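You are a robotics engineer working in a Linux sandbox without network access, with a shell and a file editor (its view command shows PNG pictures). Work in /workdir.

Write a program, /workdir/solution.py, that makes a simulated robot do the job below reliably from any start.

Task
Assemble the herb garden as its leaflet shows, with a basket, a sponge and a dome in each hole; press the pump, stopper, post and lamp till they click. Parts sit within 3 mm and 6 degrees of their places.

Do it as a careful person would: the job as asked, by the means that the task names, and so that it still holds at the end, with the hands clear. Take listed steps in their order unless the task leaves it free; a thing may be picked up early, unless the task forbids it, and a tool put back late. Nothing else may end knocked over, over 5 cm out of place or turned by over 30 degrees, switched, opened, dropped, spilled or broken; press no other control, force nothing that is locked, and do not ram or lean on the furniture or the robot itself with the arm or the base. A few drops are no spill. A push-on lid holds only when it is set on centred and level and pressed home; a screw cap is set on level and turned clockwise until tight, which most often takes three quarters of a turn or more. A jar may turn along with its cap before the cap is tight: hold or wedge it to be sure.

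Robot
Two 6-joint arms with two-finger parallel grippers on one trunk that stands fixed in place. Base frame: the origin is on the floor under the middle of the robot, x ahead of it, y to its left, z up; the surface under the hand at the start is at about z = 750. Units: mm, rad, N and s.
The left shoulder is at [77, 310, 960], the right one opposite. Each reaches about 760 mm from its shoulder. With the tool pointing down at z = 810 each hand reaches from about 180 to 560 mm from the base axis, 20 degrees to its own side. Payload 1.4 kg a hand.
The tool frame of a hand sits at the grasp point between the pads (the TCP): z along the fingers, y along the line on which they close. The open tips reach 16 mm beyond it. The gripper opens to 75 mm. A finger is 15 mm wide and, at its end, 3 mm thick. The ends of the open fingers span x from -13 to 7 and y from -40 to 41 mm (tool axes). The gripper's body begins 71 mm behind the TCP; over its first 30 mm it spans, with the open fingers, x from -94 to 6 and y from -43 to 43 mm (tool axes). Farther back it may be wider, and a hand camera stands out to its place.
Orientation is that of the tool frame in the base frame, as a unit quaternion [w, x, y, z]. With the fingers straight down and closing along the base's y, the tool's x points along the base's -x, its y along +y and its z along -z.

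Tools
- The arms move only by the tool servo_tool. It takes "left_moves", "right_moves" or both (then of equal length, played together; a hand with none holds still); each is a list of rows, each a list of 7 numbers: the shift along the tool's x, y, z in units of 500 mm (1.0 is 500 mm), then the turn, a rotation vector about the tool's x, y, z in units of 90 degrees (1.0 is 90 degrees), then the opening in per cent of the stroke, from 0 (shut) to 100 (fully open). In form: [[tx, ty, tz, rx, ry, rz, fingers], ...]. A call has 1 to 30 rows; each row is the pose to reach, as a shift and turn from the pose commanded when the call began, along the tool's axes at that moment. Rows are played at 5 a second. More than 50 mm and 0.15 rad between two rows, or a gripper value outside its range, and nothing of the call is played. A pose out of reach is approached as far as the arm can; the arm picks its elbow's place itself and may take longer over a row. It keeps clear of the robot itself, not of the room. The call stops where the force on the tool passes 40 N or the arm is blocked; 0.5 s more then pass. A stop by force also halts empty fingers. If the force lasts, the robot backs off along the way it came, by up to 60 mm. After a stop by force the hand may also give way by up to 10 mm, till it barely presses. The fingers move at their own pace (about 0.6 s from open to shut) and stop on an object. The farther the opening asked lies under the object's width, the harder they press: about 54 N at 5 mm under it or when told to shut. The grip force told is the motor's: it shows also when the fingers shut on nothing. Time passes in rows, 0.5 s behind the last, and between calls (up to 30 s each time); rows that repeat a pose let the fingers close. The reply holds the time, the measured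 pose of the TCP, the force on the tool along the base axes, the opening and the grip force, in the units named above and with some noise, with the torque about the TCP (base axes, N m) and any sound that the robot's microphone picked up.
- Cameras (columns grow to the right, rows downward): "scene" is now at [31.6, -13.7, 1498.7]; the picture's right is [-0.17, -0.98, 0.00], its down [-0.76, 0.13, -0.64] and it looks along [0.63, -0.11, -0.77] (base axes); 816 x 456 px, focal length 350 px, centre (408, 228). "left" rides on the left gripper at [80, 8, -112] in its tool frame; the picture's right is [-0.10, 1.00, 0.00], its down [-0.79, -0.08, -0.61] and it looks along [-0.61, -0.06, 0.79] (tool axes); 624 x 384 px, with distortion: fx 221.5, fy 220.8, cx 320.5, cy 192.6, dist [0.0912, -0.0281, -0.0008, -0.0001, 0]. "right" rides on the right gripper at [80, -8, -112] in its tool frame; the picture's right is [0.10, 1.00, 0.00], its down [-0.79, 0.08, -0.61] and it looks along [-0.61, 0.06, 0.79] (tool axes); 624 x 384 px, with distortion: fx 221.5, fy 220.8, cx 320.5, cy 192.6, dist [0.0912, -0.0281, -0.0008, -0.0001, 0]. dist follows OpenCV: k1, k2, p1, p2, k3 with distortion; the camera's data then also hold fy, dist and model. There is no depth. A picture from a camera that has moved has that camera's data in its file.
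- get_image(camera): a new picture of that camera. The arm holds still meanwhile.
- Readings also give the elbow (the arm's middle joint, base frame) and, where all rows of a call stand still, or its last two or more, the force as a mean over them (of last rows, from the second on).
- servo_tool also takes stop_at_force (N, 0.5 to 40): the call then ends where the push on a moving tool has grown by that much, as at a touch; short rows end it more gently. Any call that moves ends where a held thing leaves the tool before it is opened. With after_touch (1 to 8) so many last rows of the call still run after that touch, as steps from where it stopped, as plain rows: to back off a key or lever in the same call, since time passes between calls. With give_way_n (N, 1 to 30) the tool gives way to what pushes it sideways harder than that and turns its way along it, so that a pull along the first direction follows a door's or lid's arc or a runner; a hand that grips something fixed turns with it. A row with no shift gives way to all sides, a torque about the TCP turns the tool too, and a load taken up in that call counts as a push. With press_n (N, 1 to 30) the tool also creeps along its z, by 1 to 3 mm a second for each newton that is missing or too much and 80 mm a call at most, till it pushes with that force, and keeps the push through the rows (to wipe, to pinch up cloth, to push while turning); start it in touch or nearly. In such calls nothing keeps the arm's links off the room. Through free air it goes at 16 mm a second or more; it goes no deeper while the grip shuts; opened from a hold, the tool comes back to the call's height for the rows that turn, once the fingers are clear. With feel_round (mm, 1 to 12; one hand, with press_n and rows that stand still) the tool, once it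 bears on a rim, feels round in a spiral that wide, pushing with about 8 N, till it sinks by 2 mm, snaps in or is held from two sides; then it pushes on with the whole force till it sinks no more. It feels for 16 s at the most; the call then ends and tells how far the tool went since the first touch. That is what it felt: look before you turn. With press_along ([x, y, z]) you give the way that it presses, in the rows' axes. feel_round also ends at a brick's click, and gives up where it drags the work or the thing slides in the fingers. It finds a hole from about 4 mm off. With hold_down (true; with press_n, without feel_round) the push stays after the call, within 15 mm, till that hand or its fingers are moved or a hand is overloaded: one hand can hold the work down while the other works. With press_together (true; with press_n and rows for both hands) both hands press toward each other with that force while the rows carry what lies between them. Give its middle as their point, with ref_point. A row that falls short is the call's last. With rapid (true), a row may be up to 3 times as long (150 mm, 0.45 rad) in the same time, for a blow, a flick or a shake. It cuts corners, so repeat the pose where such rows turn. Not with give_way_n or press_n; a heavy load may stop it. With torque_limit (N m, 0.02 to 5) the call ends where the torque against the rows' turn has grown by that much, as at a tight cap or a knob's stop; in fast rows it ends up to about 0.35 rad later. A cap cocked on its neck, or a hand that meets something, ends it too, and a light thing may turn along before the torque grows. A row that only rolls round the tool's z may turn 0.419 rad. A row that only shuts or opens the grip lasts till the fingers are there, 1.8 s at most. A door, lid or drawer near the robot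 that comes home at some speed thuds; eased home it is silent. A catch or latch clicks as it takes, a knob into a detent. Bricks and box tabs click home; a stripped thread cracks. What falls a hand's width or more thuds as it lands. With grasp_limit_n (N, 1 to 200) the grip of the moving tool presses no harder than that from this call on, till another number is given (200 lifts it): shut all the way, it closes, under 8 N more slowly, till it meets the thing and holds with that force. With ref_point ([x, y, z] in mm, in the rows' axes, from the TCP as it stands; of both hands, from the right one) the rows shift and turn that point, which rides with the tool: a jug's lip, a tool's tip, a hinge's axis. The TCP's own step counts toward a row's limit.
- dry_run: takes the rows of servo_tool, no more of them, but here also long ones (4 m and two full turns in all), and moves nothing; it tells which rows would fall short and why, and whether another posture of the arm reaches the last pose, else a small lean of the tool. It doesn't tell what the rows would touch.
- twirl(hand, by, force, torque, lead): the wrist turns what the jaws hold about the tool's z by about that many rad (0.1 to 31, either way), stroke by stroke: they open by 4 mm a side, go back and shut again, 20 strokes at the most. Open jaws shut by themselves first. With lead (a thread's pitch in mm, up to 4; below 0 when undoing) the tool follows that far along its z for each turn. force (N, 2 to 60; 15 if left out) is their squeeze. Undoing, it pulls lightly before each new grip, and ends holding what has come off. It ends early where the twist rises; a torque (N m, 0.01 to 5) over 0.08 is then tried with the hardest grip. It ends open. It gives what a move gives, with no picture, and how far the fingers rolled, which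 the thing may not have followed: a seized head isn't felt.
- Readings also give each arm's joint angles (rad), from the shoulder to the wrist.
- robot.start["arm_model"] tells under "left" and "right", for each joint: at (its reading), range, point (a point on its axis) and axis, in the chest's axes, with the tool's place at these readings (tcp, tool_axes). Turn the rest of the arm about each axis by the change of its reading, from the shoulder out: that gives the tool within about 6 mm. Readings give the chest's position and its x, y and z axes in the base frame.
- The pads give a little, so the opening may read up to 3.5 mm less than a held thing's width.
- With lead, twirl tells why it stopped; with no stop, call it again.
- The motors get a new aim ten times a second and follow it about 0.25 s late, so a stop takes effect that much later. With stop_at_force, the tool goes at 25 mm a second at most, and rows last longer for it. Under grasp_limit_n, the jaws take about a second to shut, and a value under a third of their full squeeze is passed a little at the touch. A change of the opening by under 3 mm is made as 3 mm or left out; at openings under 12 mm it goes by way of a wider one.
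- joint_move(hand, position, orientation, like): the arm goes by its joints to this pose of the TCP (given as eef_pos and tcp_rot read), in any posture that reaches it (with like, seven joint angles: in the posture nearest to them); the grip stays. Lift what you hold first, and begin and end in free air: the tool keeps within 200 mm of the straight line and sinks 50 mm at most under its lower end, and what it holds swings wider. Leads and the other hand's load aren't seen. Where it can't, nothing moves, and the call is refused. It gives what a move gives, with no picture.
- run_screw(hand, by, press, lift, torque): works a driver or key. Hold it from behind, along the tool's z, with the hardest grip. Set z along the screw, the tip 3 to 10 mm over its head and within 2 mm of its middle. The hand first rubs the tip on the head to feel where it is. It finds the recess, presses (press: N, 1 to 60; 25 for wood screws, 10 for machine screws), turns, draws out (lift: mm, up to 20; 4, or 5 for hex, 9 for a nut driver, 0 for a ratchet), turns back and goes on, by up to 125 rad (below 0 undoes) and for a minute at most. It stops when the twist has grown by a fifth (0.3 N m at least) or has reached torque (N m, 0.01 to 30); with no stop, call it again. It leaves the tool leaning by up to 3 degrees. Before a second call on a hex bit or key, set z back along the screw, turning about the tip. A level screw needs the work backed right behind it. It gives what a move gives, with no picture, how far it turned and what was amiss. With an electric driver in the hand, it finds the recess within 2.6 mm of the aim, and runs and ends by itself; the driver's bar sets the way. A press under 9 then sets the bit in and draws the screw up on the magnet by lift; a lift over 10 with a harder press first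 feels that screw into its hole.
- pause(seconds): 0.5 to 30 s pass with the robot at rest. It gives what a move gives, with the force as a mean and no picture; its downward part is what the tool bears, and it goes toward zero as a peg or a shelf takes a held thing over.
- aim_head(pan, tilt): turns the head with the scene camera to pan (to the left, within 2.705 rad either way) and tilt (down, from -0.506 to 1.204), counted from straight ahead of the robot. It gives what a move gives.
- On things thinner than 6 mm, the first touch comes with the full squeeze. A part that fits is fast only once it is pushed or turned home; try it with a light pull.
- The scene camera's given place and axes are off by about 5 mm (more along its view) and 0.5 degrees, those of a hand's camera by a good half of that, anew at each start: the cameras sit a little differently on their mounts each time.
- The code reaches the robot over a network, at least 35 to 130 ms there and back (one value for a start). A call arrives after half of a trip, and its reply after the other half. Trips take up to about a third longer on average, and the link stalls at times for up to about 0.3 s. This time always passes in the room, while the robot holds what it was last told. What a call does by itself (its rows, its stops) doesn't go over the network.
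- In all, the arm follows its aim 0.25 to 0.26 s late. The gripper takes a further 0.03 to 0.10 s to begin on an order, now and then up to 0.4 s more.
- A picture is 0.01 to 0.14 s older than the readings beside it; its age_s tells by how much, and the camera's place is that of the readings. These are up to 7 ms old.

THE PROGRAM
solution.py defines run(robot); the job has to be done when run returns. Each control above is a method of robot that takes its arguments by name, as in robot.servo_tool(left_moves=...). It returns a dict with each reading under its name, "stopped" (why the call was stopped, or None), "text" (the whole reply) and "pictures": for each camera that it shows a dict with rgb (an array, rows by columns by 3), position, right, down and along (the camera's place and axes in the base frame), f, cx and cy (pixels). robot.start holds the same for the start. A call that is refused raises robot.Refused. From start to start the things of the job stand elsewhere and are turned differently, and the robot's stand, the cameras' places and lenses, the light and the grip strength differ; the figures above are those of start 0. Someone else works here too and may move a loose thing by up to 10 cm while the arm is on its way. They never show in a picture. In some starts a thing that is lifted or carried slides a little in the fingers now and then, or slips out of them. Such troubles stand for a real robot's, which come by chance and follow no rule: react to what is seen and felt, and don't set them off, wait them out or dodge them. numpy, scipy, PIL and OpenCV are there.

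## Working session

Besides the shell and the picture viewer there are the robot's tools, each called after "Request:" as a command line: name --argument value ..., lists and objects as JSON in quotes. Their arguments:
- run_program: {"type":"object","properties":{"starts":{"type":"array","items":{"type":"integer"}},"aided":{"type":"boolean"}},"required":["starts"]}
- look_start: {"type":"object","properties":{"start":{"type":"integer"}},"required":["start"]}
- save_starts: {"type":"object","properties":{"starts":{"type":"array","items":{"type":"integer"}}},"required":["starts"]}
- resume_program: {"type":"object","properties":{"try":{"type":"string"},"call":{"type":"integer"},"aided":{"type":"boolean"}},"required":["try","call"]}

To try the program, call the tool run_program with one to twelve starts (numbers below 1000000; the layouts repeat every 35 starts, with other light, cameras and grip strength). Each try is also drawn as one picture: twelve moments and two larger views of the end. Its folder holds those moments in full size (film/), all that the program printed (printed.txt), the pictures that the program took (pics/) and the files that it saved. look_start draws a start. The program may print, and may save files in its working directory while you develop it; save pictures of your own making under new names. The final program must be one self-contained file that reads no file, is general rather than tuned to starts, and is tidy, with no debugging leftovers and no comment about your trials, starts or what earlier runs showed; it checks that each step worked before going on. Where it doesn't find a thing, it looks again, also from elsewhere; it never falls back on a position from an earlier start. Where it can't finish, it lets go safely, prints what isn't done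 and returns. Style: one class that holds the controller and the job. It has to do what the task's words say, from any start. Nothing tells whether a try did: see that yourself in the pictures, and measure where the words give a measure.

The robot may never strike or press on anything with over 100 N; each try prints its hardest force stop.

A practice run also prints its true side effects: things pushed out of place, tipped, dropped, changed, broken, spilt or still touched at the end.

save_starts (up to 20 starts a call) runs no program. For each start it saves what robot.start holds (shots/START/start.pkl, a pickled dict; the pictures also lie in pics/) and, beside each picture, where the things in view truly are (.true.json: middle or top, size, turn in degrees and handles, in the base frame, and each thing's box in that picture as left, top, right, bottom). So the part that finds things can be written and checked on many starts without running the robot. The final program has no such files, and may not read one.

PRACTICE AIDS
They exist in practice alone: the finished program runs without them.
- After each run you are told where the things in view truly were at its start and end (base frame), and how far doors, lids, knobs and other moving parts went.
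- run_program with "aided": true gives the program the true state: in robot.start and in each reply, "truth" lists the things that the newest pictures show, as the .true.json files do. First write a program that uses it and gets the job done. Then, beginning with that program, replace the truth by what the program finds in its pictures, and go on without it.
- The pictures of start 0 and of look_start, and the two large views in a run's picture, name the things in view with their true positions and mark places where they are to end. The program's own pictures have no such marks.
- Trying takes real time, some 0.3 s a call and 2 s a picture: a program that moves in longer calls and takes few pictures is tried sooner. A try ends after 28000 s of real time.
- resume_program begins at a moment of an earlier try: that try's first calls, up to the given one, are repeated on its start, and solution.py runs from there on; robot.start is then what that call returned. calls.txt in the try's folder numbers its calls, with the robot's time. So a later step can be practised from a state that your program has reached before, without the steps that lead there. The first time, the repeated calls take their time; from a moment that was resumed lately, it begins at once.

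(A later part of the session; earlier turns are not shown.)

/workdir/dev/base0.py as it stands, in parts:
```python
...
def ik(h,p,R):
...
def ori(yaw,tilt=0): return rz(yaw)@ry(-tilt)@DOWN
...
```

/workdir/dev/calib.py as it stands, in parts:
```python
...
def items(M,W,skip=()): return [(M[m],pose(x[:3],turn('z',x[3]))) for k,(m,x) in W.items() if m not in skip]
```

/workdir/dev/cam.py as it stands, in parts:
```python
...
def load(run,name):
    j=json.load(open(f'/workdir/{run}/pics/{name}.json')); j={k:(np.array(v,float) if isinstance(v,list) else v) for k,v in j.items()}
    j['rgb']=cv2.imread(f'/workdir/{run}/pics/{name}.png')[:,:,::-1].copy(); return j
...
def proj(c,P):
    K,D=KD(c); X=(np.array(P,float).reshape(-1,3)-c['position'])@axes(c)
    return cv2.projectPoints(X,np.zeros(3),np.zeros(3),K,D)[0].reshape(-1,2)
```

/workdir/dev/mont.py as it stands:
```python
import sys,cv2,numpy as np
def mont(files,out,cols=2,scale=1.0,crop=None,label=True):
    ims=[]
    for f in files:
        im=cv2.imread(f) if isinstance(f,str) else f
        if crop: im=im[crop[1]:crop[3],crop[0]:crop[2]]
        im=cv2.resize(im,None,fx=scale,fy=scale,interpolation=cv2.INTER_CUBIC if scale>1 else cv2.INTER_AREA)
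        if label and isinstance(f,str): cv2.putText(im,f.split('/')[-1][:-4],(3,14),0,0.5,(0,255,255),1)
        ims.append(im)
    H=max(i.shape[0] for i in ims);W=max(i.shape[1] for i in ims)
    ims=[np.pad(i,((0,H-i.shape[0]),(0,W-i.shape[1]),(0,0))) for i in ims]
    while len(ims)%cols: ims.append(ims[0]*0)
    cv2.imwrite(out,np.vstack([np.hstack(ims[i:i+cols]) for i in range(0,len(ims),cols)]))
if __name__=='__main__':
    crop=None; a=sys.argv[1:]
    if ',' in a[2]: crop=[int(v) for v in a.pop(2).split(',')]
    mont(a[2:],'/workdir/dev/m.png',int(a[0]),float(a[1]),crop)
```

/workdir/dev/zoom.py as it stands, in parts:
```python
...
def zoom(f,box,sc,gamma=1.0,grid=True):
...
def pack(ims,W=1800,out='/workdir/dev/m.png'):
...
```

```bash
cd /workdir; ls runs/006_start24/pics/*.png | head -40; python3 dev/mont.py 3 1 $(ls runs/006_start24/pics/*.png | sed -n '5,13p')
```

```text
runs/006_start24/pics/000_left.png
runs/006_start24/pics/000_right.png
runs/006_start24/pics/000_scene.png
runs/006_start24/pics/002_scene.png
runs/006_start24/pics/004_left.png
runs/006_start24/pics/006_left.png
runs/006_start24/pics/009_left.png
runs/006_start24/pics/011_left.png
runs/006_start24/pics/013_left.png
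runs/006_start24/pics/015_left.png
runs/006_start24/pics/018_left.png
runs/006_start24/pics/020_left.png
runs/006_start24/pics/022_left.png
runs/006_start24/pics/028_right.png
runs/006_start24/pics/030_right.png
runs/006_start24/pics/032_right.png
runs/006_start24/pics/035_right.png
runs/006_start24/pics/037_right.png
runs/006_start24/pics/039_right.png
runs/006_start24/pics/042_right.png
runs/006_start24/pics/044_right.png
runs/006_start24/pics/046_right.png
runs/006_start24/pics/050_right.png
runs/006_start24/pics/052_right.png
runs/006_start24/pics/054_right.png
runs/006_start24/pics/057_right.png
runs/006_start24/pics/059_right.png
runs/006_start24/pics/061_right.png
runs/006_start24/pics/063_right.png
runs/006_start24/pics/066_right.png
runs/006_start24/pics/068_right.png
```

View /workdir/dev/m.png

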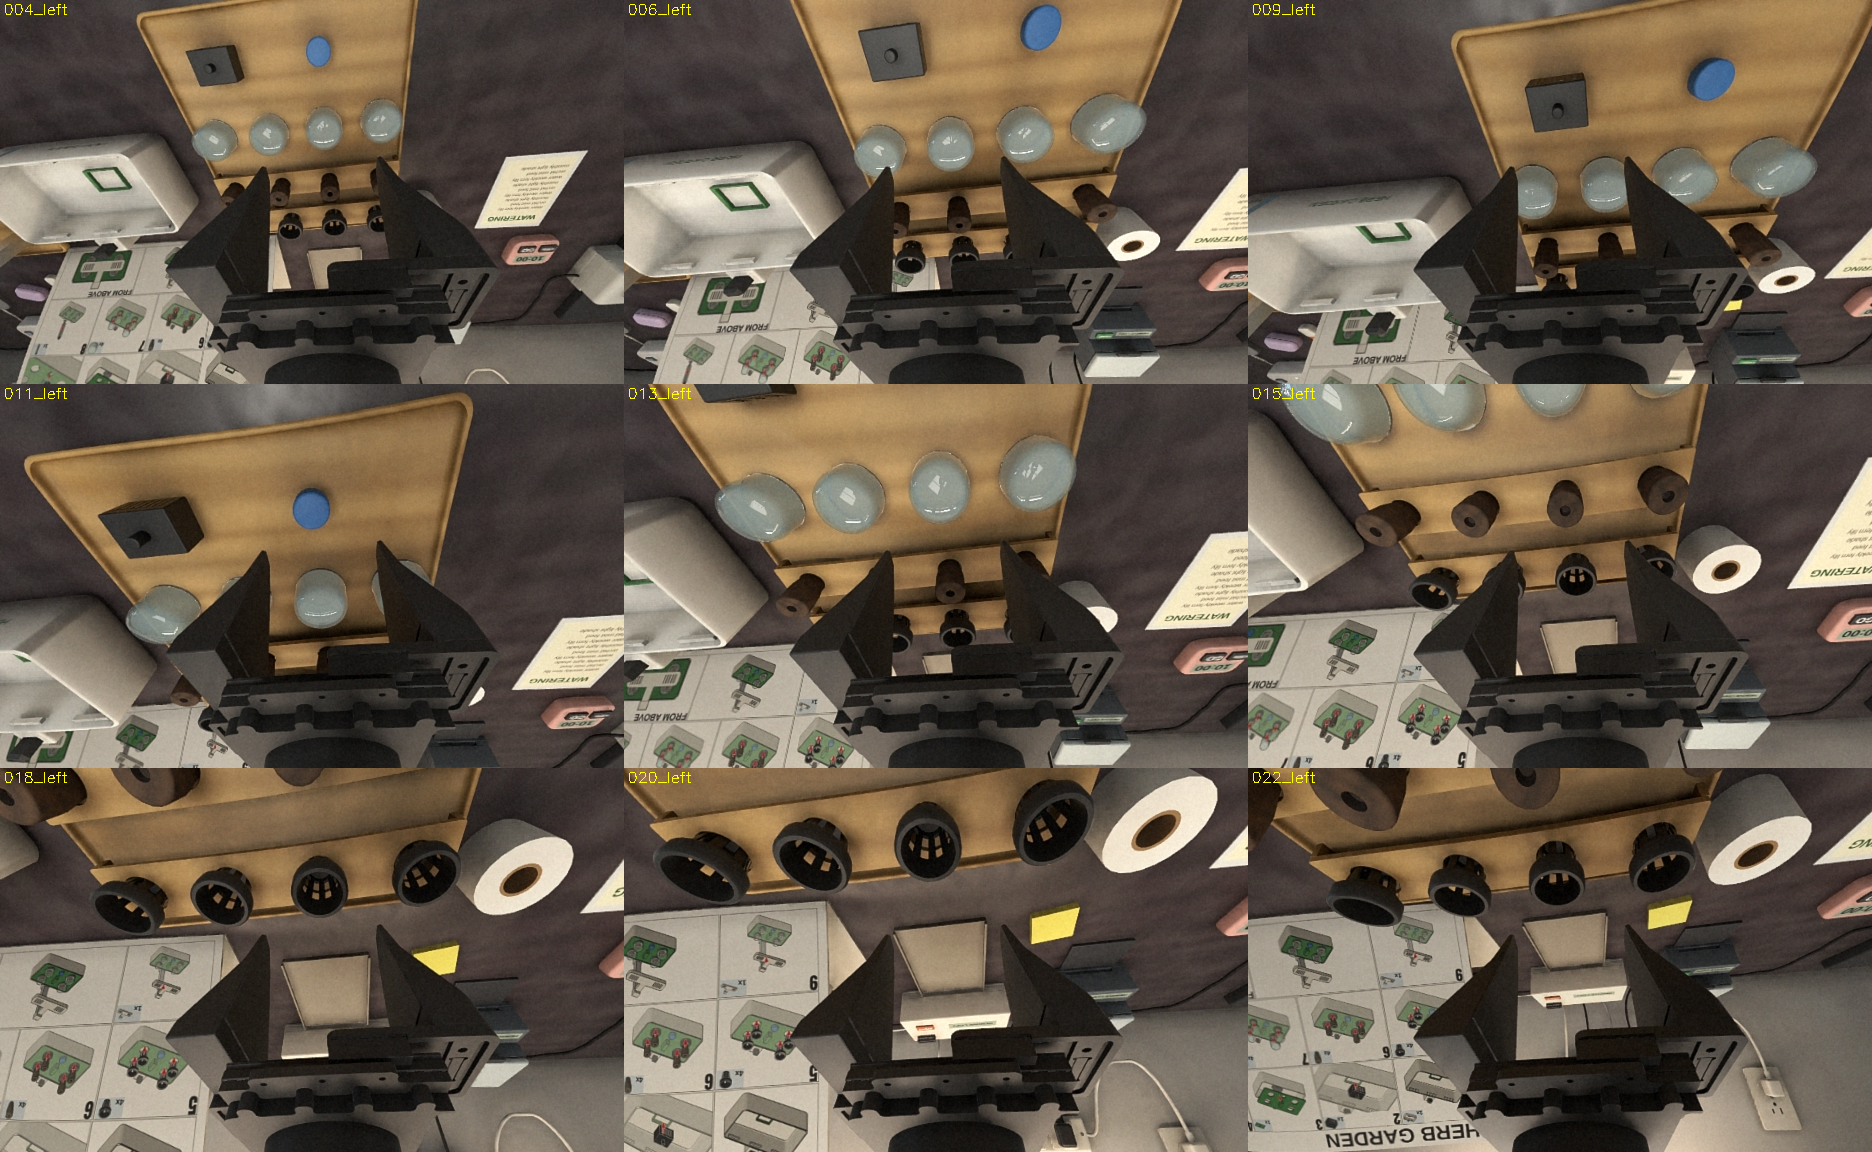

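```bash
cd /workdir; python3 dev/mont.py 3 1 $(ls runs/006_start24/pics/*.png | sed -n '14,28p')
```

```text
(no output)
```

View /workdir/dev/m.png

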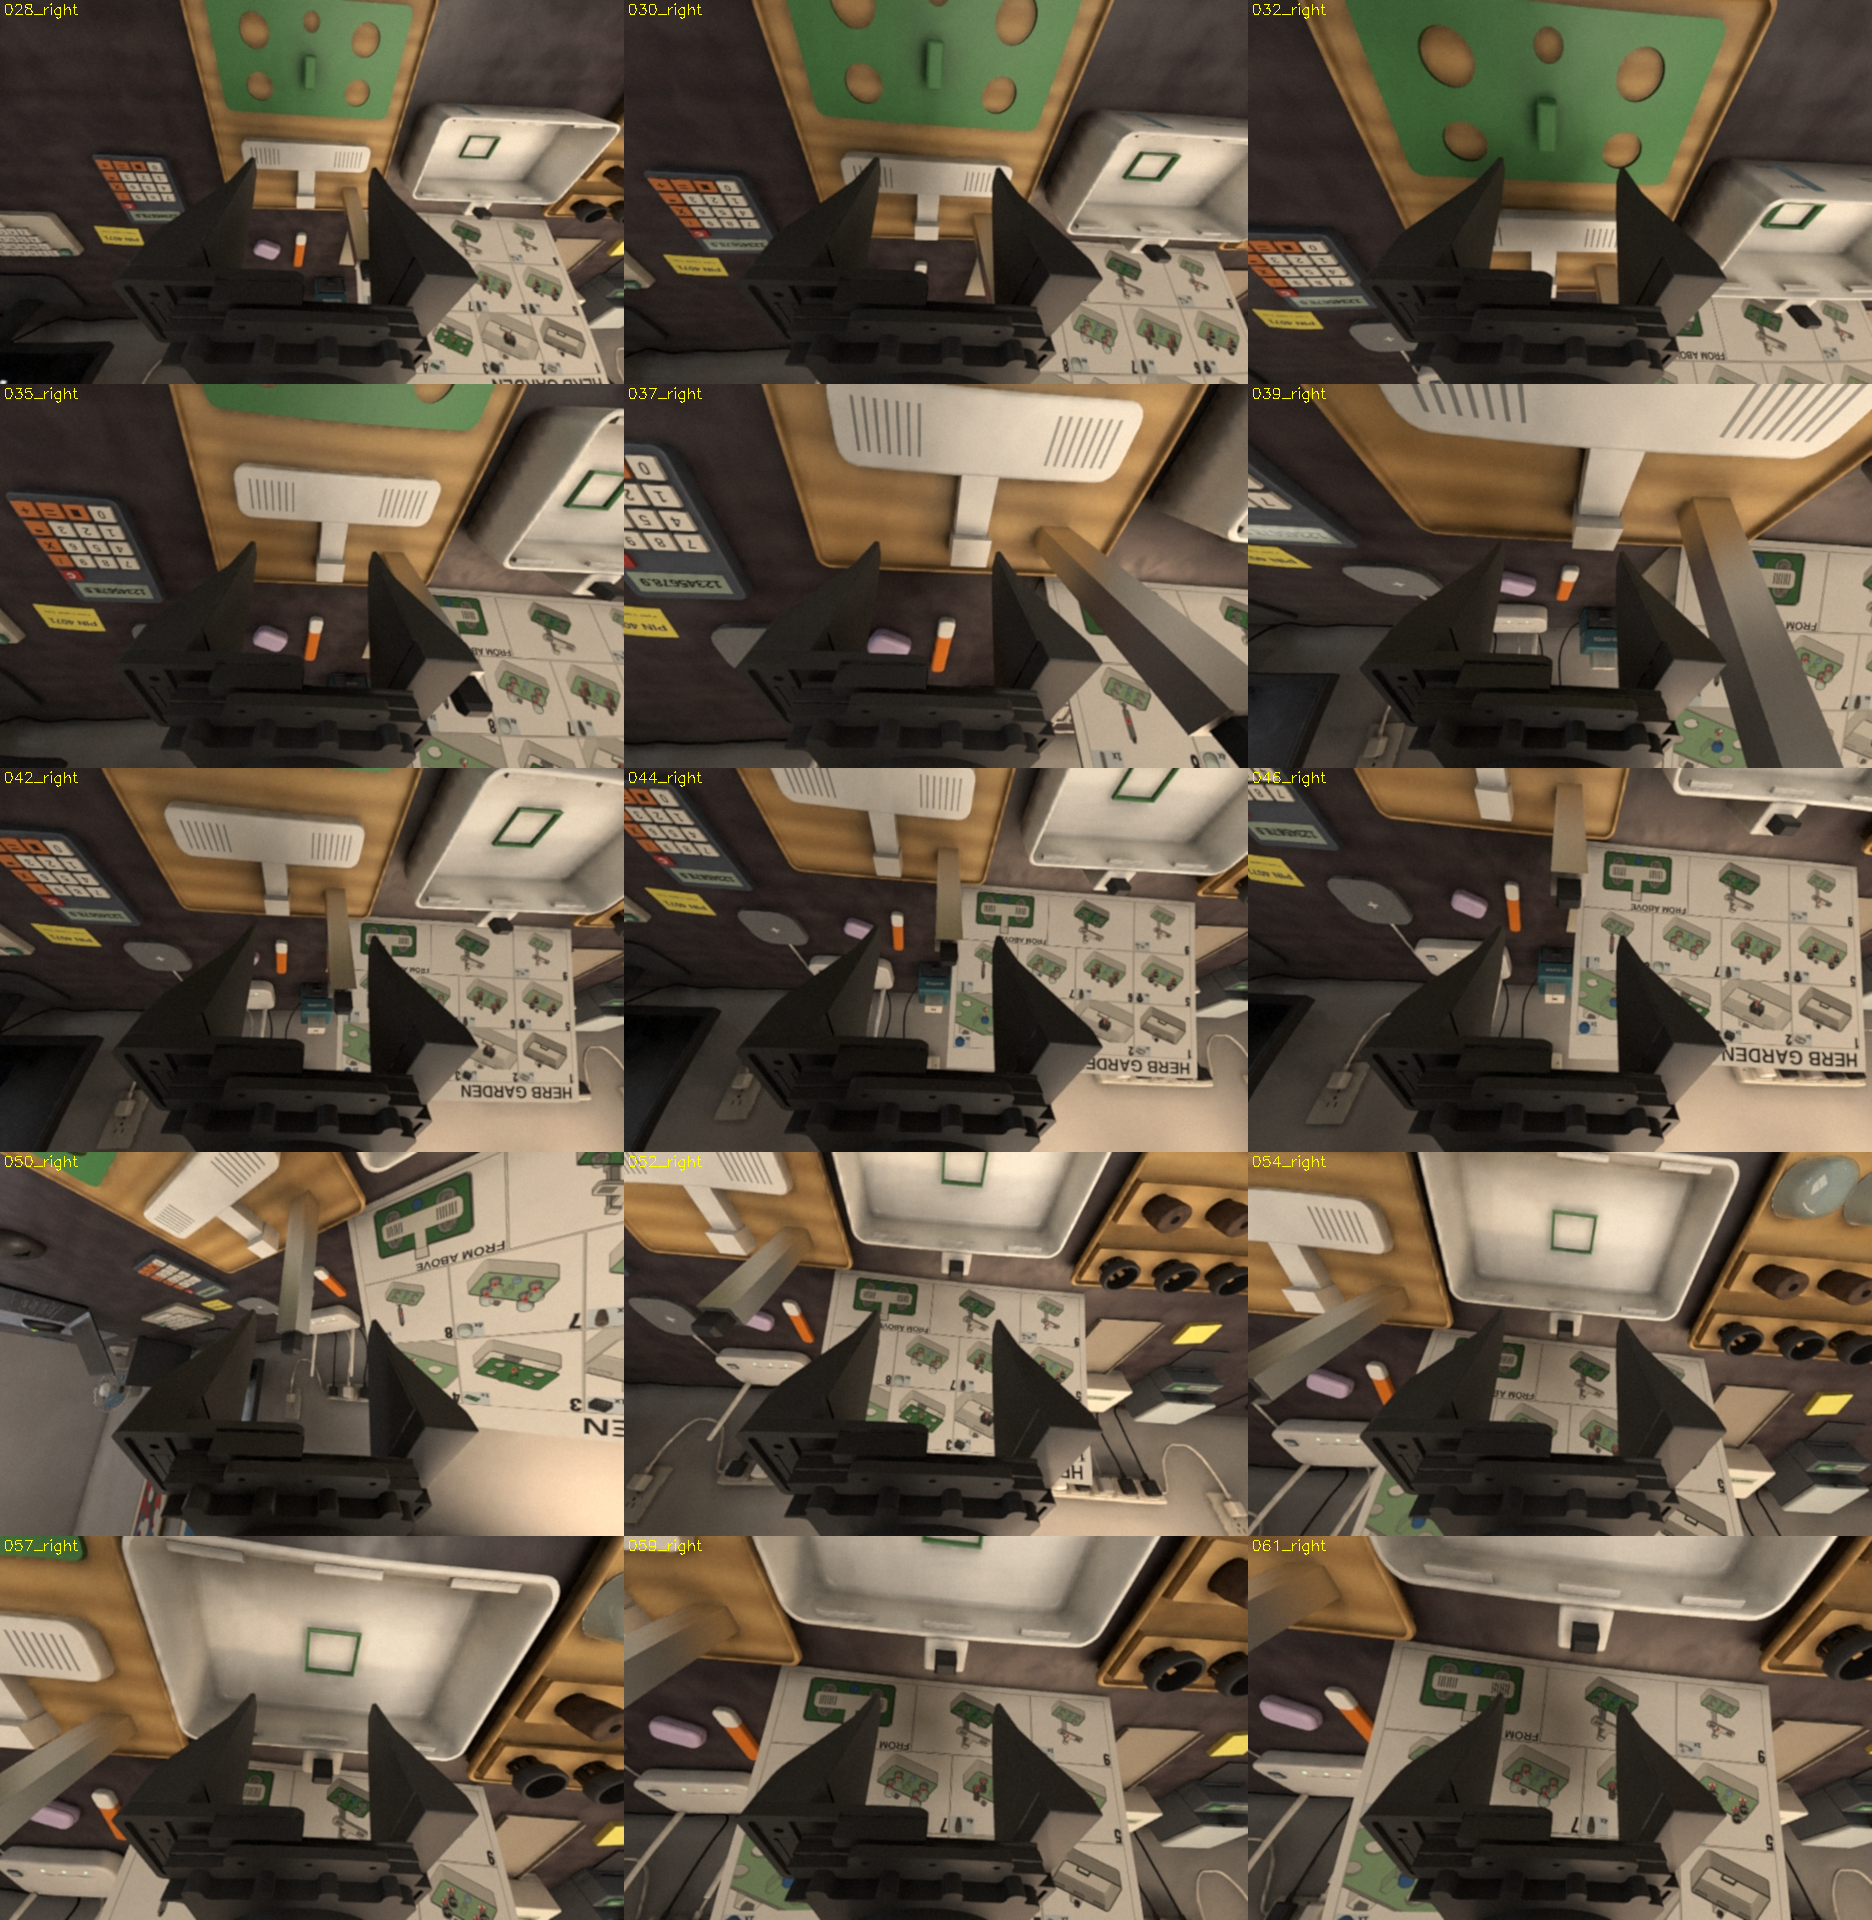

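```bash
cd /workdir/dev; cat > lay.py <<'E'
import json,numpy as np
def layouts():
    L={}
    for s in range(35):
        th=[]
        for c in('scene','left','right'): th+=json.load(open(f'/workdir/shots/{s}/pics/000_{c}.true.json'))['things']
        d={}
        for t in th:
            l=d.setdefault(t['name'],[])
            if not any(np.allclose(t['centre'],u['centre'],atol=3) for u in l): l.append(t)
        L[s]=d
    return L
if __name__=='__main__':
    for s,d in layouts().items():
        g=lambda n:(np.array(d[n][0]['centre'][:2]+[d[n][0]['yaw']]) if n in d else np.full(3,np.nan))
        p=g('water pump'); t=g('garden tank'); k=g('planting deck')
        tc=t[:2]+15*np.array([np.sin(np.radians(t[2])),-np.cos(np.radians(t[2]))])
        print(s,'pump',p,'tank',tc.round(),t[2],'rel',(tc-p[:2]).round(),'deck',k,(k-p)[:2], [n for n in d if n not in('water pump','garden tank','planting deck','net basket','seed sponge','sprouting dome','filler stopper')])
E
python3 lay.py
```

```text
0 pump [370.  95. -90.] tank [ 540. -138.] 76.0 rel [ 170. -233.] deck [ 398. -445.  -90.] [  28. -540.] []
1 pump [353.  29. -87.] tank [ 512. -200.] -79.0 rel [ 159. -229.] deck [ 398. -495.  -90.] [  45. -524.] []
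2 pump [309. -12. -89.] tank [ 482. -262.] -95.0 rel [ 173. -250.] deck [ 348. -545.  -90.] [  39. -533.] []
3 pump [370. 195. -90.] tank [494. -51.] -90.0 rel [ 124. -246.] deck [ 398. -345.  -90.] [  28. -540.] []
4 pump [320.  -5. -90.] tank [ 453. -254.] -90.0 rel [ 133. -249.] deck [ 348. -545.  -90.] [  28. -540.] []
5 pump [320. 145. -90.] tank [465. -80.] -111.0 rel [ 145. -225.] deck [ 348. -395.  -90.] [  28. -540.] []
6 pump [370.  45. -90.] tank [ 504. -207.] -79.0 rel [ 134. -252.] deck [ 398. -495.  -90.] [  28. -540.] []
7 pump [320. 195. -90.] tank [455. -51.] -56.0 rel [ 135. -246.] deck [ 348. -345.  -90.] [  28. -540.] []
8 pump [270.  95. -90.] tank [ 405. -129.] -100.0 rel [ 135. -224.] deck [ 295. -453.  -89.] [  25. -548.] []
9 pump [270.  45. -90.] tank [ 412. -207.] -89.0 rel [ 142. -252.] deck [ 292. -500.  -90.] [  22. -545.] []
10 pump [320. 145. -90.] tank [497. -94.] 90.0 rel [ 177. -239.] deck [ 348. -395.  -90.] [  28. -540.] []
11 pump [370.  45. -90.] tank [ 501. -179.] -90.0 rel [ 131. -224.] deck [ 398. -495.  -90.] [  28. -540.] []
12 pump [320.  -5. -90.] tank [ 520. -221.] 86.0 rel [ 200. -216.] deck [ 348. -545.  -90.] [  28. -540.] []
13 pump [270.  95. -90.] tank [ 441. -118.] -180.0 rel [ 171. -213.] deck [ 298. -445.  -90.] [  28. -540.] []
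14 pump [320. 145. -90.] tank [444. -80.] -93.0 rel [ 124. -225.] deck [ 348. -395.  -90.] [  28. -540.] []
15 pump [320.  45. -90.] tank [ 458. -195.] -92.0 rel [ 138. -240.] deck [ 348. -495.  -90.] [  28. -540.] []
16 pump [270.  95. -90.] tank [ 414. -144.] -170.0 rel [ 144. -239.] deck [ 290. -446.  -91.] [  20. -541.] []
17 pump [220. 145. -90.] tank [381. -90.] -97.0 rel [ 161. -235.] deck [ 248. -395.  -90.] [  28. -540.] []
18 pump [320.  95. -90.] tank [ 458. -102.] -170.0 rel [ 138. -197.] deck [ 348. -445.  -90.] [  28. -540.] []
19 pump [270.  95. -90.] tank [ 429. -151.] -175.0 rel [ 159. -246.] deck [ 298. -445.  -90.] [  28. -540.] []
20 pump [270. 145. -90.] tank [ 431. -102.] -93.0 rel [ 161. -247.] deck [ 298. -395.  -90.] [  28. -540.] []
21 pump [320.  45. -90.] tank [ 522. -188.] 103.0 rel [ 202. -233.] deck [ 348. -495.  -90.] [  28. -540.] []
22 pump [270. 145. -90.] tank [407. -89.] -84.0 rel [ 137. -234.] deck [ 298. -395.  -90.] [  28. -540.] []
23 pump [270. 145. -90.] tank [ 407. -142.] -12.0 rel [ 137. -287.] deck [ 284. -398.  -90.] [  14. -543.] []
24 pump [270.  95. -90.] tank [ 408. -153.] -91.0 rel [ 138. -248.] deck [ 298. -445.  -90.] [  28. -540.] []
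25 pump [320.  45. -90.] tank [ 478. -200.] -74.0 rel [ 158. -245.] deck [ 348. -495.  -90.] [  28. -540.] []
26 pump [270.  95. -90.] tank [ 409. -122.] -102.0 rel [ 139. -217.] deck [ 298. -445.  -90.] [  28. -540.] []
27 pump [220.  45. -90.] tank [ 378. -201.] 32.0 rel [ 158. -246.] deck [ 248. -495.  -90.] [  28. -540.] []
28 pump [270.  -5. -90.] tank [ 422. -248.] 48.0 rel [ 152. -243.] deck [ 298. -545.  -90.] [  28. -540.] []
29 pump [220. 145. -90.] tank [375. -74.] -104.0 rel [ 155. -219.] deck [ 248. -395.  -90.] [  28. -540.] []
30 pump [320.  45. -90.] tank [ 449. -182.] -82.0 rel [ 129. -227.] deck [ 348. -495.  -90.] [  28. -540.] []
31 pump [320. 145. -90.] tank [495. -80.] 90.0 rel [ 175. -225.] deck [ 348. -395.  -90.] [  28. -540.] []
32 pump [270.  45. -90.] tank [ 410. -190.] -71.0 rel [ 140. -235.] deck [ 298. -495.  -90.] [  28. -540.] []
33 pump [320.  -5. -90.] tank [ 474. -245.] -95.0 rel [ 154. -240.] deck [ 348. -545.  -90.] [  28. -540.] []
34 pump [270. 145. -90.] tank [409. -90.] -91.0 rel [ 139. -235.] deck [ 298. -395.  -90.] [  28. -540.] []
```

```bash
cd /workdir/dev; cat > top.py <<'E'
import sys,cv2,numpy as np,cam,zoom,lay
L=lay.layouts()
ims=[]
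for s in map(int,sys.argv[1:]):
    c=cam.load(f'shots/{s}','000_scene'); p=L[s]['water pump'][0]['centre']
    X,Y=np.meshgrid(np.arange(420,-260,-1.5),np.arange(320,-740,-1.5),indexing='ij')
    uv=cam.proj(c,np.c_[X.ravel()+p[0],Y.ravel()+p[1],np.full(X.size,750)]).reshape(*X.shape,2).astype(np.float32)
    im=cv2.remap(c['rgb'][:,:,::-1],uv[...,0],uv[...,1],cv2.INTER_CUBIC); im=(255*(im/255.)**.6).astype(np.uint8)
    for x in range(-200,401,50):
        r=int((420-x)/1.5); cv2.line(im,(0,r),(10,r),(0,255,255)); cv2.line(im,(365,r),(375,r),(0,255,255)); cv2.putText(im,str(x),(12,r+4),0,.4,(0,255,255))
    cv2.putText(im,f'{s} {p[:2]}',(500,15),0,.5,(0,255,255)); ims.append(im)
zoom.pack(ims,2200)
E
python3 top.py 0 3 7 12 17 23 27 28 31
```

```text
(no output)
```

View /workdir/dev/m.png

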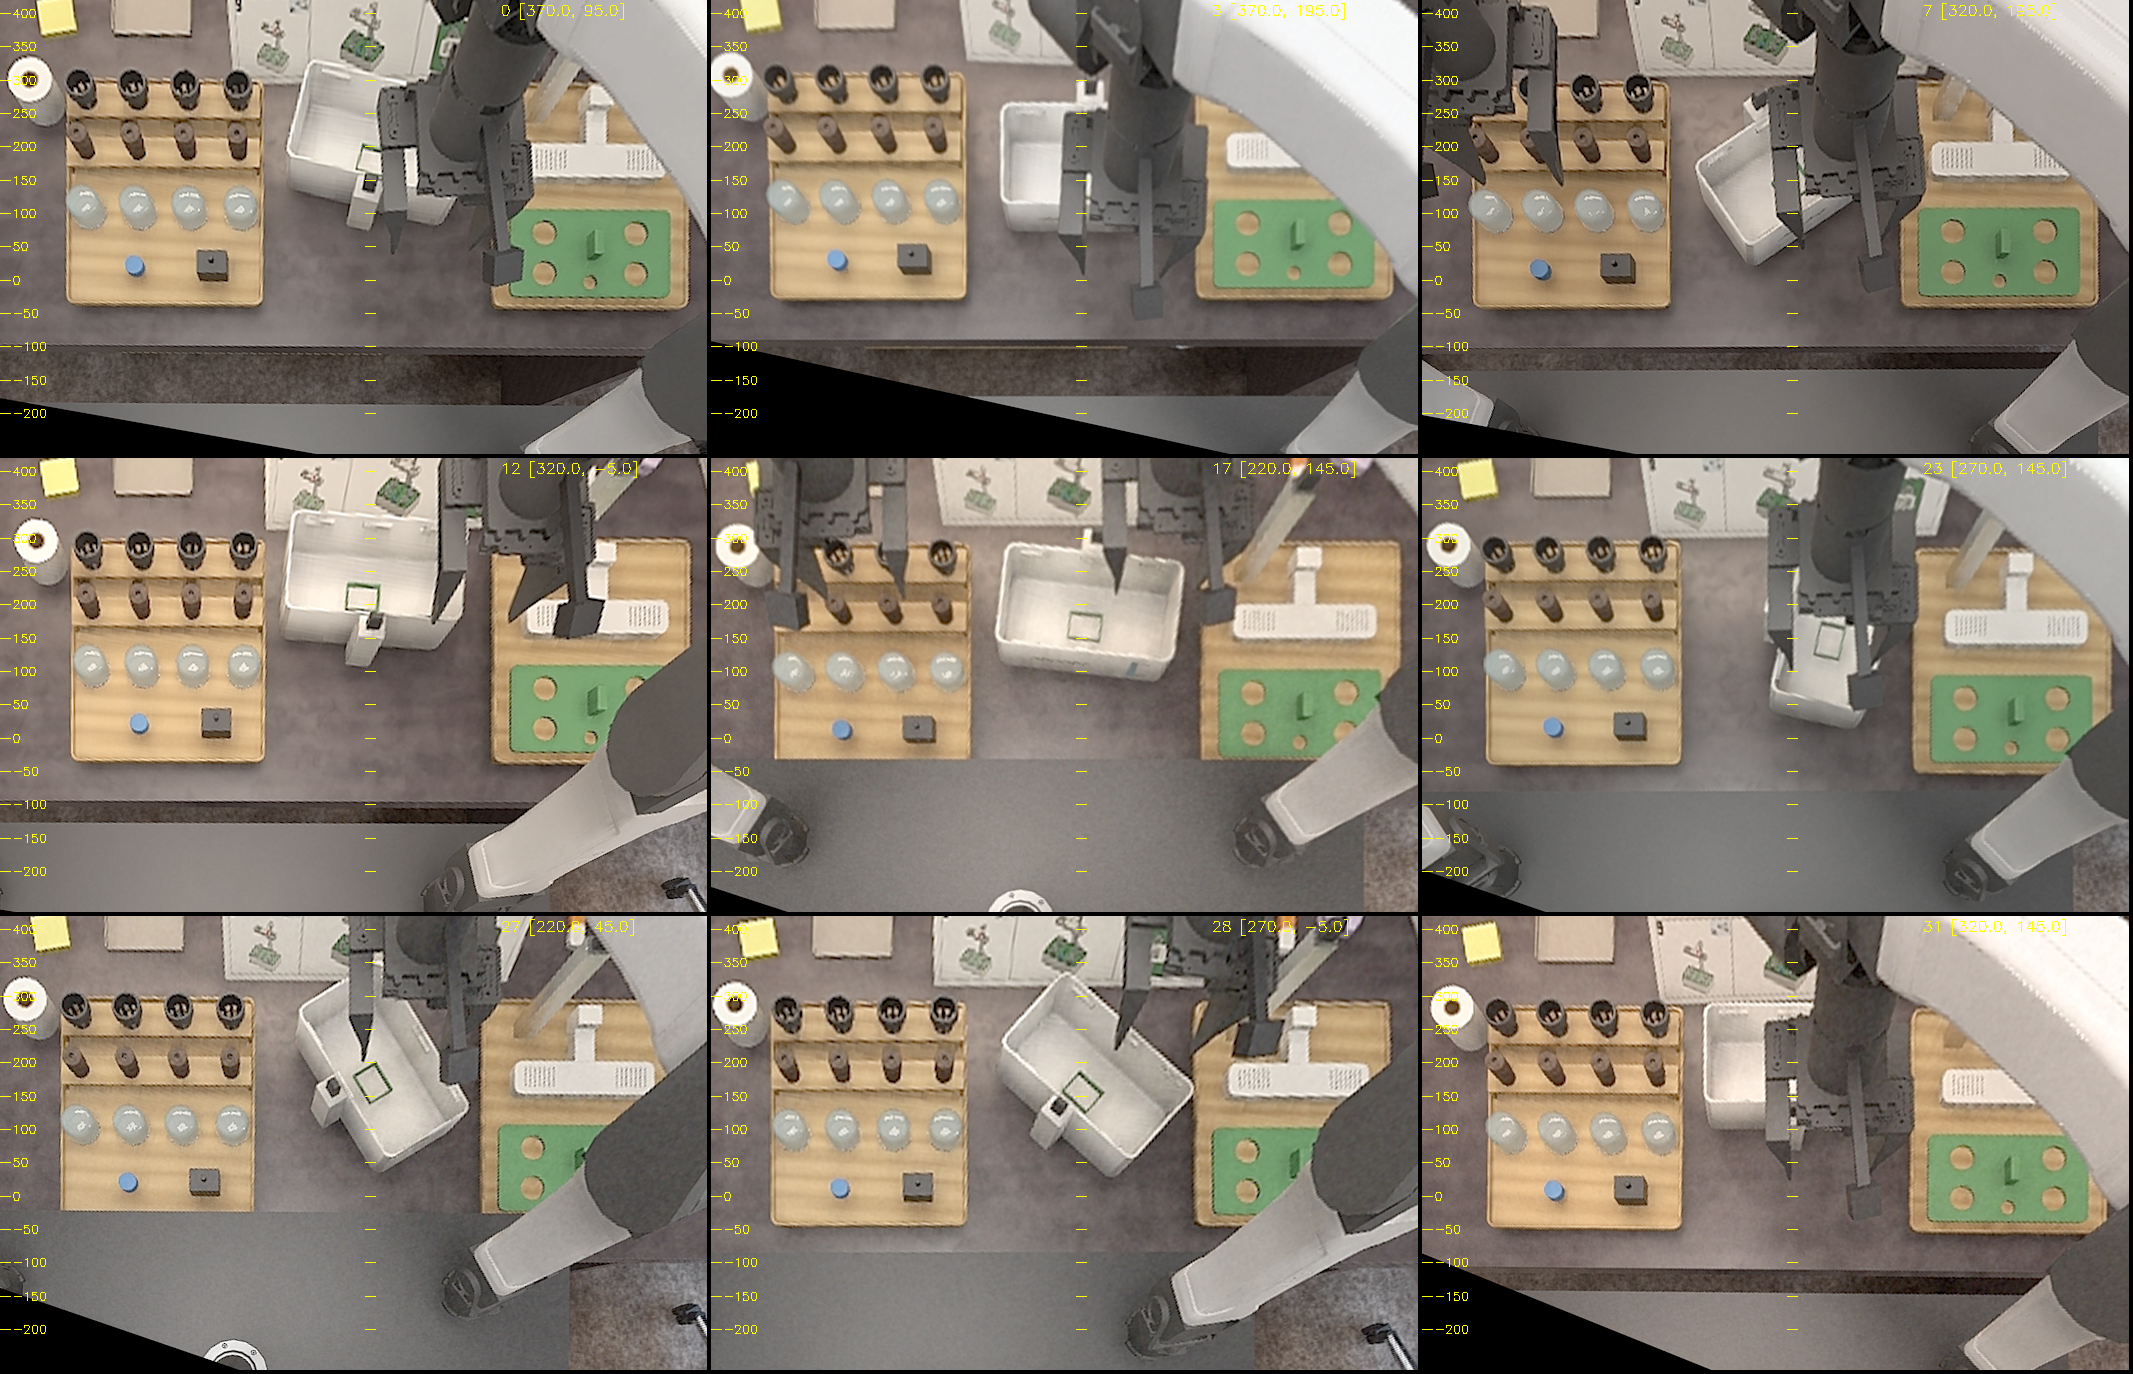

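```bash
cd /workdir/dev; cat > reach1.py <<'E'
import numpy as np,itertools,lay
from base0 import *
L=lay.layouts()
def need(h,p,yaws=None,up=35):
    sg=1 if h=='right' else -1
    az=np.degrees(np.arctan2(p[1]+300*sg,p[0]-60))
    for t in range(0,61,2):
        for y in (yaws if yaws is not None else [az]):
            if min(ik(h,np.array(p)+[0,0,dz],ori(y,t))[1] for dz in(0,up))>0.08: return t
    return 99
seen=set()
for s,d in L.items():
    p=np.array(d['water pump'][0]['centre'][:2]); 
    if tuple(p) in seen: continue
    seen.add(tuple(p)); out=[]
    for dx,dy in((5,205),(5,235)):
        c=np.array([max(p[0]+dx,270),p[1]-dy])
        holes=[c+[a,b] for a in(29,-29) for b in(66,-66)]
        r=[]
        for x,z,zz,up in((230,816,831,45),(158,820,843,55),(82,790,840,25)):
            parts=[p+[x,69.5+71*(i-1.5)] for i in range(4)]
            C=np.array([[min(max(need(h,[*a,z],up=up),need(h,[*b,zz],up=up)) for h in('left','right')) for b in holes] for a in parts])
            r.append(min(max(C[i,j] for i,j in enumerate(pm)) for pm in itertools.permutations(range(4))))
        r.append(min(max(need(h,[*p,798],[0,-90,90]),need(h,[*c,780],[0,-90,90],80)) for h in('left','right')))
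        r.append(need('left',[*(c+[-42,0]),835]))
        r.append(need('right',[*c,840],[0]))
        r.append(need('right',[*(c+[82,0]),950],[0,90]))
        r.append(need('right',[*(c+[82,0]),1000],[0]))
        out.append(r)
    print(s,p,out,'post',need('right',[*(p+[228,-460]),900],[0],90),'lamp',need('right',[*(p+[236,-540]),790],[0]))
E
python3 reach1.py
```

```text
0 [370.  95.] [[np.int64(30), np.int64(30), np.int64(22), 4, 8, 0, 12, 20], [np.int64(36), np.int64(30), np.int64(24), 4, 14, 0, 10, 18]] post 30 lamp 22
1 [353.  29.] [[np.int64(34), np.int64(28), np.int64(14), 0, 18, 0, 6, 16], [np.int64(40), np.int64(28), np.int64(20), 0, 24, 0, 6, 14]] post 30 lamp 24
2 [309. -12.] [[np.int64(26), np.int64(18), np.int64(10), 0, 22, 0, 0, 10], [np.int64(26), np.int64(24), np.int64(16), 0, 30, 0, 0, 10]] post 24 lamp 18
3 [370. 195.] [[np.int64(22), np.int64(14), np.int64(12), 0, 0, 0, 22, 30], [np.int64(22), np.int64(18), np.int64(16), 0, 0, 0, 18, 26]] post 30 lamp 18
4 [320.  -5.] [[np.int64(30), np.int64(18), np.int64(12), 0, 22, 0, 0, 12], [np.int64(30), np.int64(24), np.int64(16), 0, 28, 0, 0, 10]] post 26 lamp 20
5 [320. 145.] [[np.int64(14), np.int64(16), np.int64(14), 0, 0, 0, 10, 20], [np.int64(20), np.int64(22), np.int64(14), 0, 0, 0, 8, 16]] post 20 lamp 8
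6 [370.  45.] [[np.int64(36), np.int64(32), np.int64(16), 0, 18, 0, 10, 18], [np.int64(38), np.int64(32), np.int64(20), 0, 24, 0, 8, 16]] post 32 lamp 26
7 [320. 195.] [[np.int64(10), np.int64(6), np.int64(4), 0, 0, 0, 14, 24], [np.int64(10), np.int64(12), np.int64(10), 0, 0, 0, 12, 22]] post 20 lamp 6
8 [270.  95.] [[np.int64(18), np.int64(14), np.int64(10), 0, 0, 0, 0, 12], [np.int64(24), np.int64(20), np.int64(10), 0, 4, 0, 0, 10]] post 12 lamp 0
9 [270.  45.] [[np.int64(22), np.int64(16), np.int64(0), 0, 8, 0, 0, 10], [np.int64(28), np.int64(16), np.int64(6), 0, 14, 0, 0, 8]] post 14 lamp 2
15 [320.  45.] [[np.int64(28), np.int64(24), np.int64(8), 0, 12, 0, 0, 12], [np.int64(34), np.int64(24), np.int64(12), 0, 18, 0, 0, 12]] post 22 lamp 14
17 [220. 145.] [[np.int64(6), np.int64(8), np.int64(0), 0, 0, 0, 4, 14], [np.int64(14), np.int64(14), np.int64(6), 0, 0, 0, 0, 12]] post 6 lamp 0
18 [320.  95.] [[np.int64(24), np.int64(22), np.int64(16), 0, 2, 0, 6, 16], [np.int64(30), np.int64(24), np.int64(18), 0, 8, 0, 4, 14]] post 20 lamp 10
20 [270. 145.] [[np.int64(8), np.int64(10), np.int64(6), 0, 0, 0, 4, 16], [np.int64(14), np.int64(16), np.int64(8), 0, 0, 0, 0, 12]] post 12 lamp 0
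27 [220.  45.] [[np.int64(18), np.int64(8), np.int64(0), 0, 6, 0, 0, 10], [np.int64(18), np.int64(8), np.int64(6), 0, 14, 0, 0, 8]] post 8 lamp 0
28 [270.  -5.] [[np.int64(20), np.int64(14), np.int64(4), 0, 18, 0, 0, 8], [np.int64(20), np.int64(20), np.int64(12), 0, 24, 0, 0, 8]] post 16 lamp 8
```

```bash
cd /workdir/dev; cat > f1.py <<'E'
import pickle,glob,zoom,cv2,numpy as np
ims=[]
for f in sorted(glob.glob('/workdir/runs/007_start10/p0*.pkl')):
    o,st=pickle.load(open(f,'rb')); c=list(o['pictures'])[0]
    if c!='scene' and st[c+'_opening']<74: print(f[-14:],st[c+'_opening'])
for n in ('002_right','003_right','005_right','006_right'):
    o,st=pickle.load(open(f'/workdir/runs/007_start10/p{n}.pkl','rb')); print(st['right_opening'])
    ims.append(zoom.zoom(o['pictures']['right']['rgb'][:,:,::-1].copy(),(130,140,490,330),2.6,0.5))
zoom.pack(ims,1900)
E
python3 f1.py
```

```text
p007_right.pkl 56.0
p008_right.pkl 56.0
p009_right.pkl 38.1
p010_right.pkl 38.1
p011_right.pkl 18.9
p012_right.pkl 18.9
p013_right.pkl 0.0
p014_right.pkl 0.0
/p039_left.pkl 56.0
/p040_left.pkl 56.0
/p041_left.pkl 38.1
/p042_left.pkl 38.1
/p043_left.pkl 18.9
/p044_left.pkl 18.9
/p045_left.pkl 0.0
/p046_left.pkl 0.0
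74.9
74.9
74.9
74.9
```

View /workdir/dev/m.png

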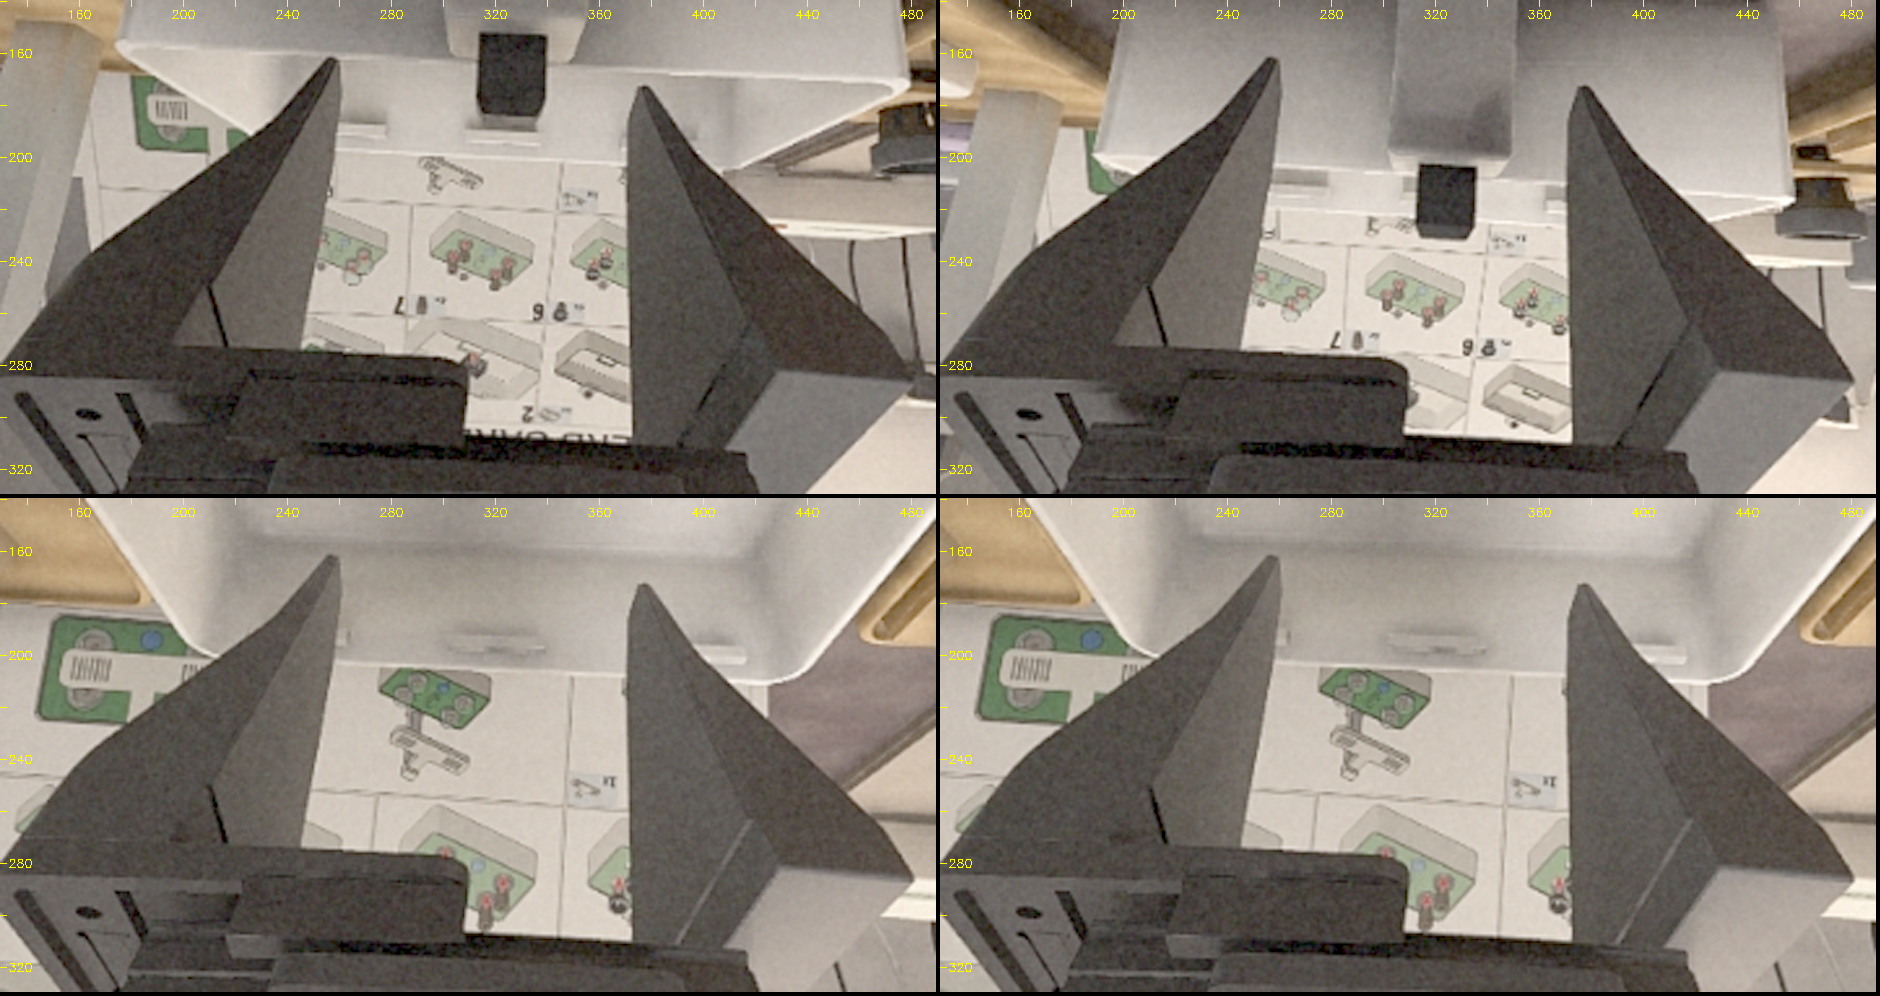

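```bash
cd /workdir/dev; cat > col.py <<'E'
import cv2,numpy as np,cam,lay,json
np.set_printoptions(suppress=True,linewidth=170,precision=2)
L=lay.layouts(); S={}
for s in range(35):
    c=cam.load(f'shots/{s}','000_scene'); th=json.load(open(f'/workdir/shots/{s}/pics/000_scene.true.json'))['things']
    im=c['rgb'].astype(float); p=np.array(L[s]['water pump'][0]['centre']); k=np.array(L[s]['planting deck'][0]['centre'])
    def col(P,r=2):
        u=cam.proj(c,P)[0].round().astype(int); return np.median(im[u[1]-r:u[1]+r+1,u[0]-r:u[0]+r+1].reshape(-1,3),0)
    d=dict(wood=col([p[0]+20,p[1]+170,774],6),pump=col([p[0]-3,p[1],800]),stop=col([p[0],p[1]+110,790],1),dome=col([p[0]+80,p[1]+105,790],5),sponge=col([p[0]+150,p[1]+105,808],2),table=col([p[0]-10,p[1]-130,750],5),deck=col([k[0],k[1]+40,778],4),
       tank=col([p[0]+140,p[1]-190,790],5))
    for n,v in d.items(): S.setdefault(n,[]).append(v)
F=lambda c:np.stack([np.log(c+8).mean(-1),np.log(c[...,0]+8)-np.log(c[...,1]+8),np.log(c[...,2]+8)-np.log(c[...,1]+8)],-1)
W=F(np.array(S['wood']))
for n,v in S.items():
    v=np.array(v); f=F(v); print(n,np.median(v,0),'|',np.percentile(f,[5,50,95],0).T.ravel(),'| rel',np.percentile(f-W,[10,50,90],0).T.ravel())
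E
python3 col.py
```

```text
wood [195. 154.  99.] | [ 4.87  5.03  5.14  0.21  0.23  0.29 -0.45 -0.41 -0.37] | rel [0. 0. 0. 0. 0. 0. 0. 0. 0.]
pump [73. 69. 65.] | [ 3.71  4.34  4.45  0.01  0.05  0.21 -0.25 -0.04 -0.01] | rel [-1.03 -0.68 -0.62 -0.2  -0.18 -0.14  0.3   0.37  0.39]
stop [ 91. 132. 179.] | [ 3.95  4.93  5.03 -0.39 -0.34  0.1   0.11  0.31  0.34] | rel [-0.75 -0.1  -0.07 -0.61 -0.58 -0.33  0.66  0.71  0.74]
dome [149. 145. 132.] | [ 4.73  5.01  5.14 -0.03  0.01  0.05 -0.16 -0.09 -0.05] | rel [-0.15 -0.02  0.08 -0.25 -0.24 -0.2   0.29  0.33  0.34]
sponge [47. 32. 22.] | [ 3.45  3.68  4.62  0.2   0.31  0.4  -0.5  -0.36 -0.2 ] | rel [-1.53 -1.34 -0.5   0.01  0.08  0.15 -0.04  0.06  0.16]
table [90. 78. 76.] | [ 4.34  4.49  4.68  0.08  0.11  0.17 -0.06 -0.03  0.01] | rel [-0.69 -0.55 -0.39 -0.14 -0.12 -0.11  0.37  0.38  0.4 ]
deck [ 73. 117.  66.] | [ 4.34  4.52  4.63 -0.49 -0.45 -0.39 -0.55 -0.52 -0.49] | rel [-0.57 -0.51 -0.45 -0.71 -0.69 -0.67 -0.13 -0.1  -0.08]
tank [196. 183. 167.] | [ 4.47  5.25  5.44  0.03  0.05  0.1  -0.11 -0.07 -0.04] | rel [-0.38  0.23  0.37 -0.2  -0.18 -0.16  0.32  0.34  0.37]
```

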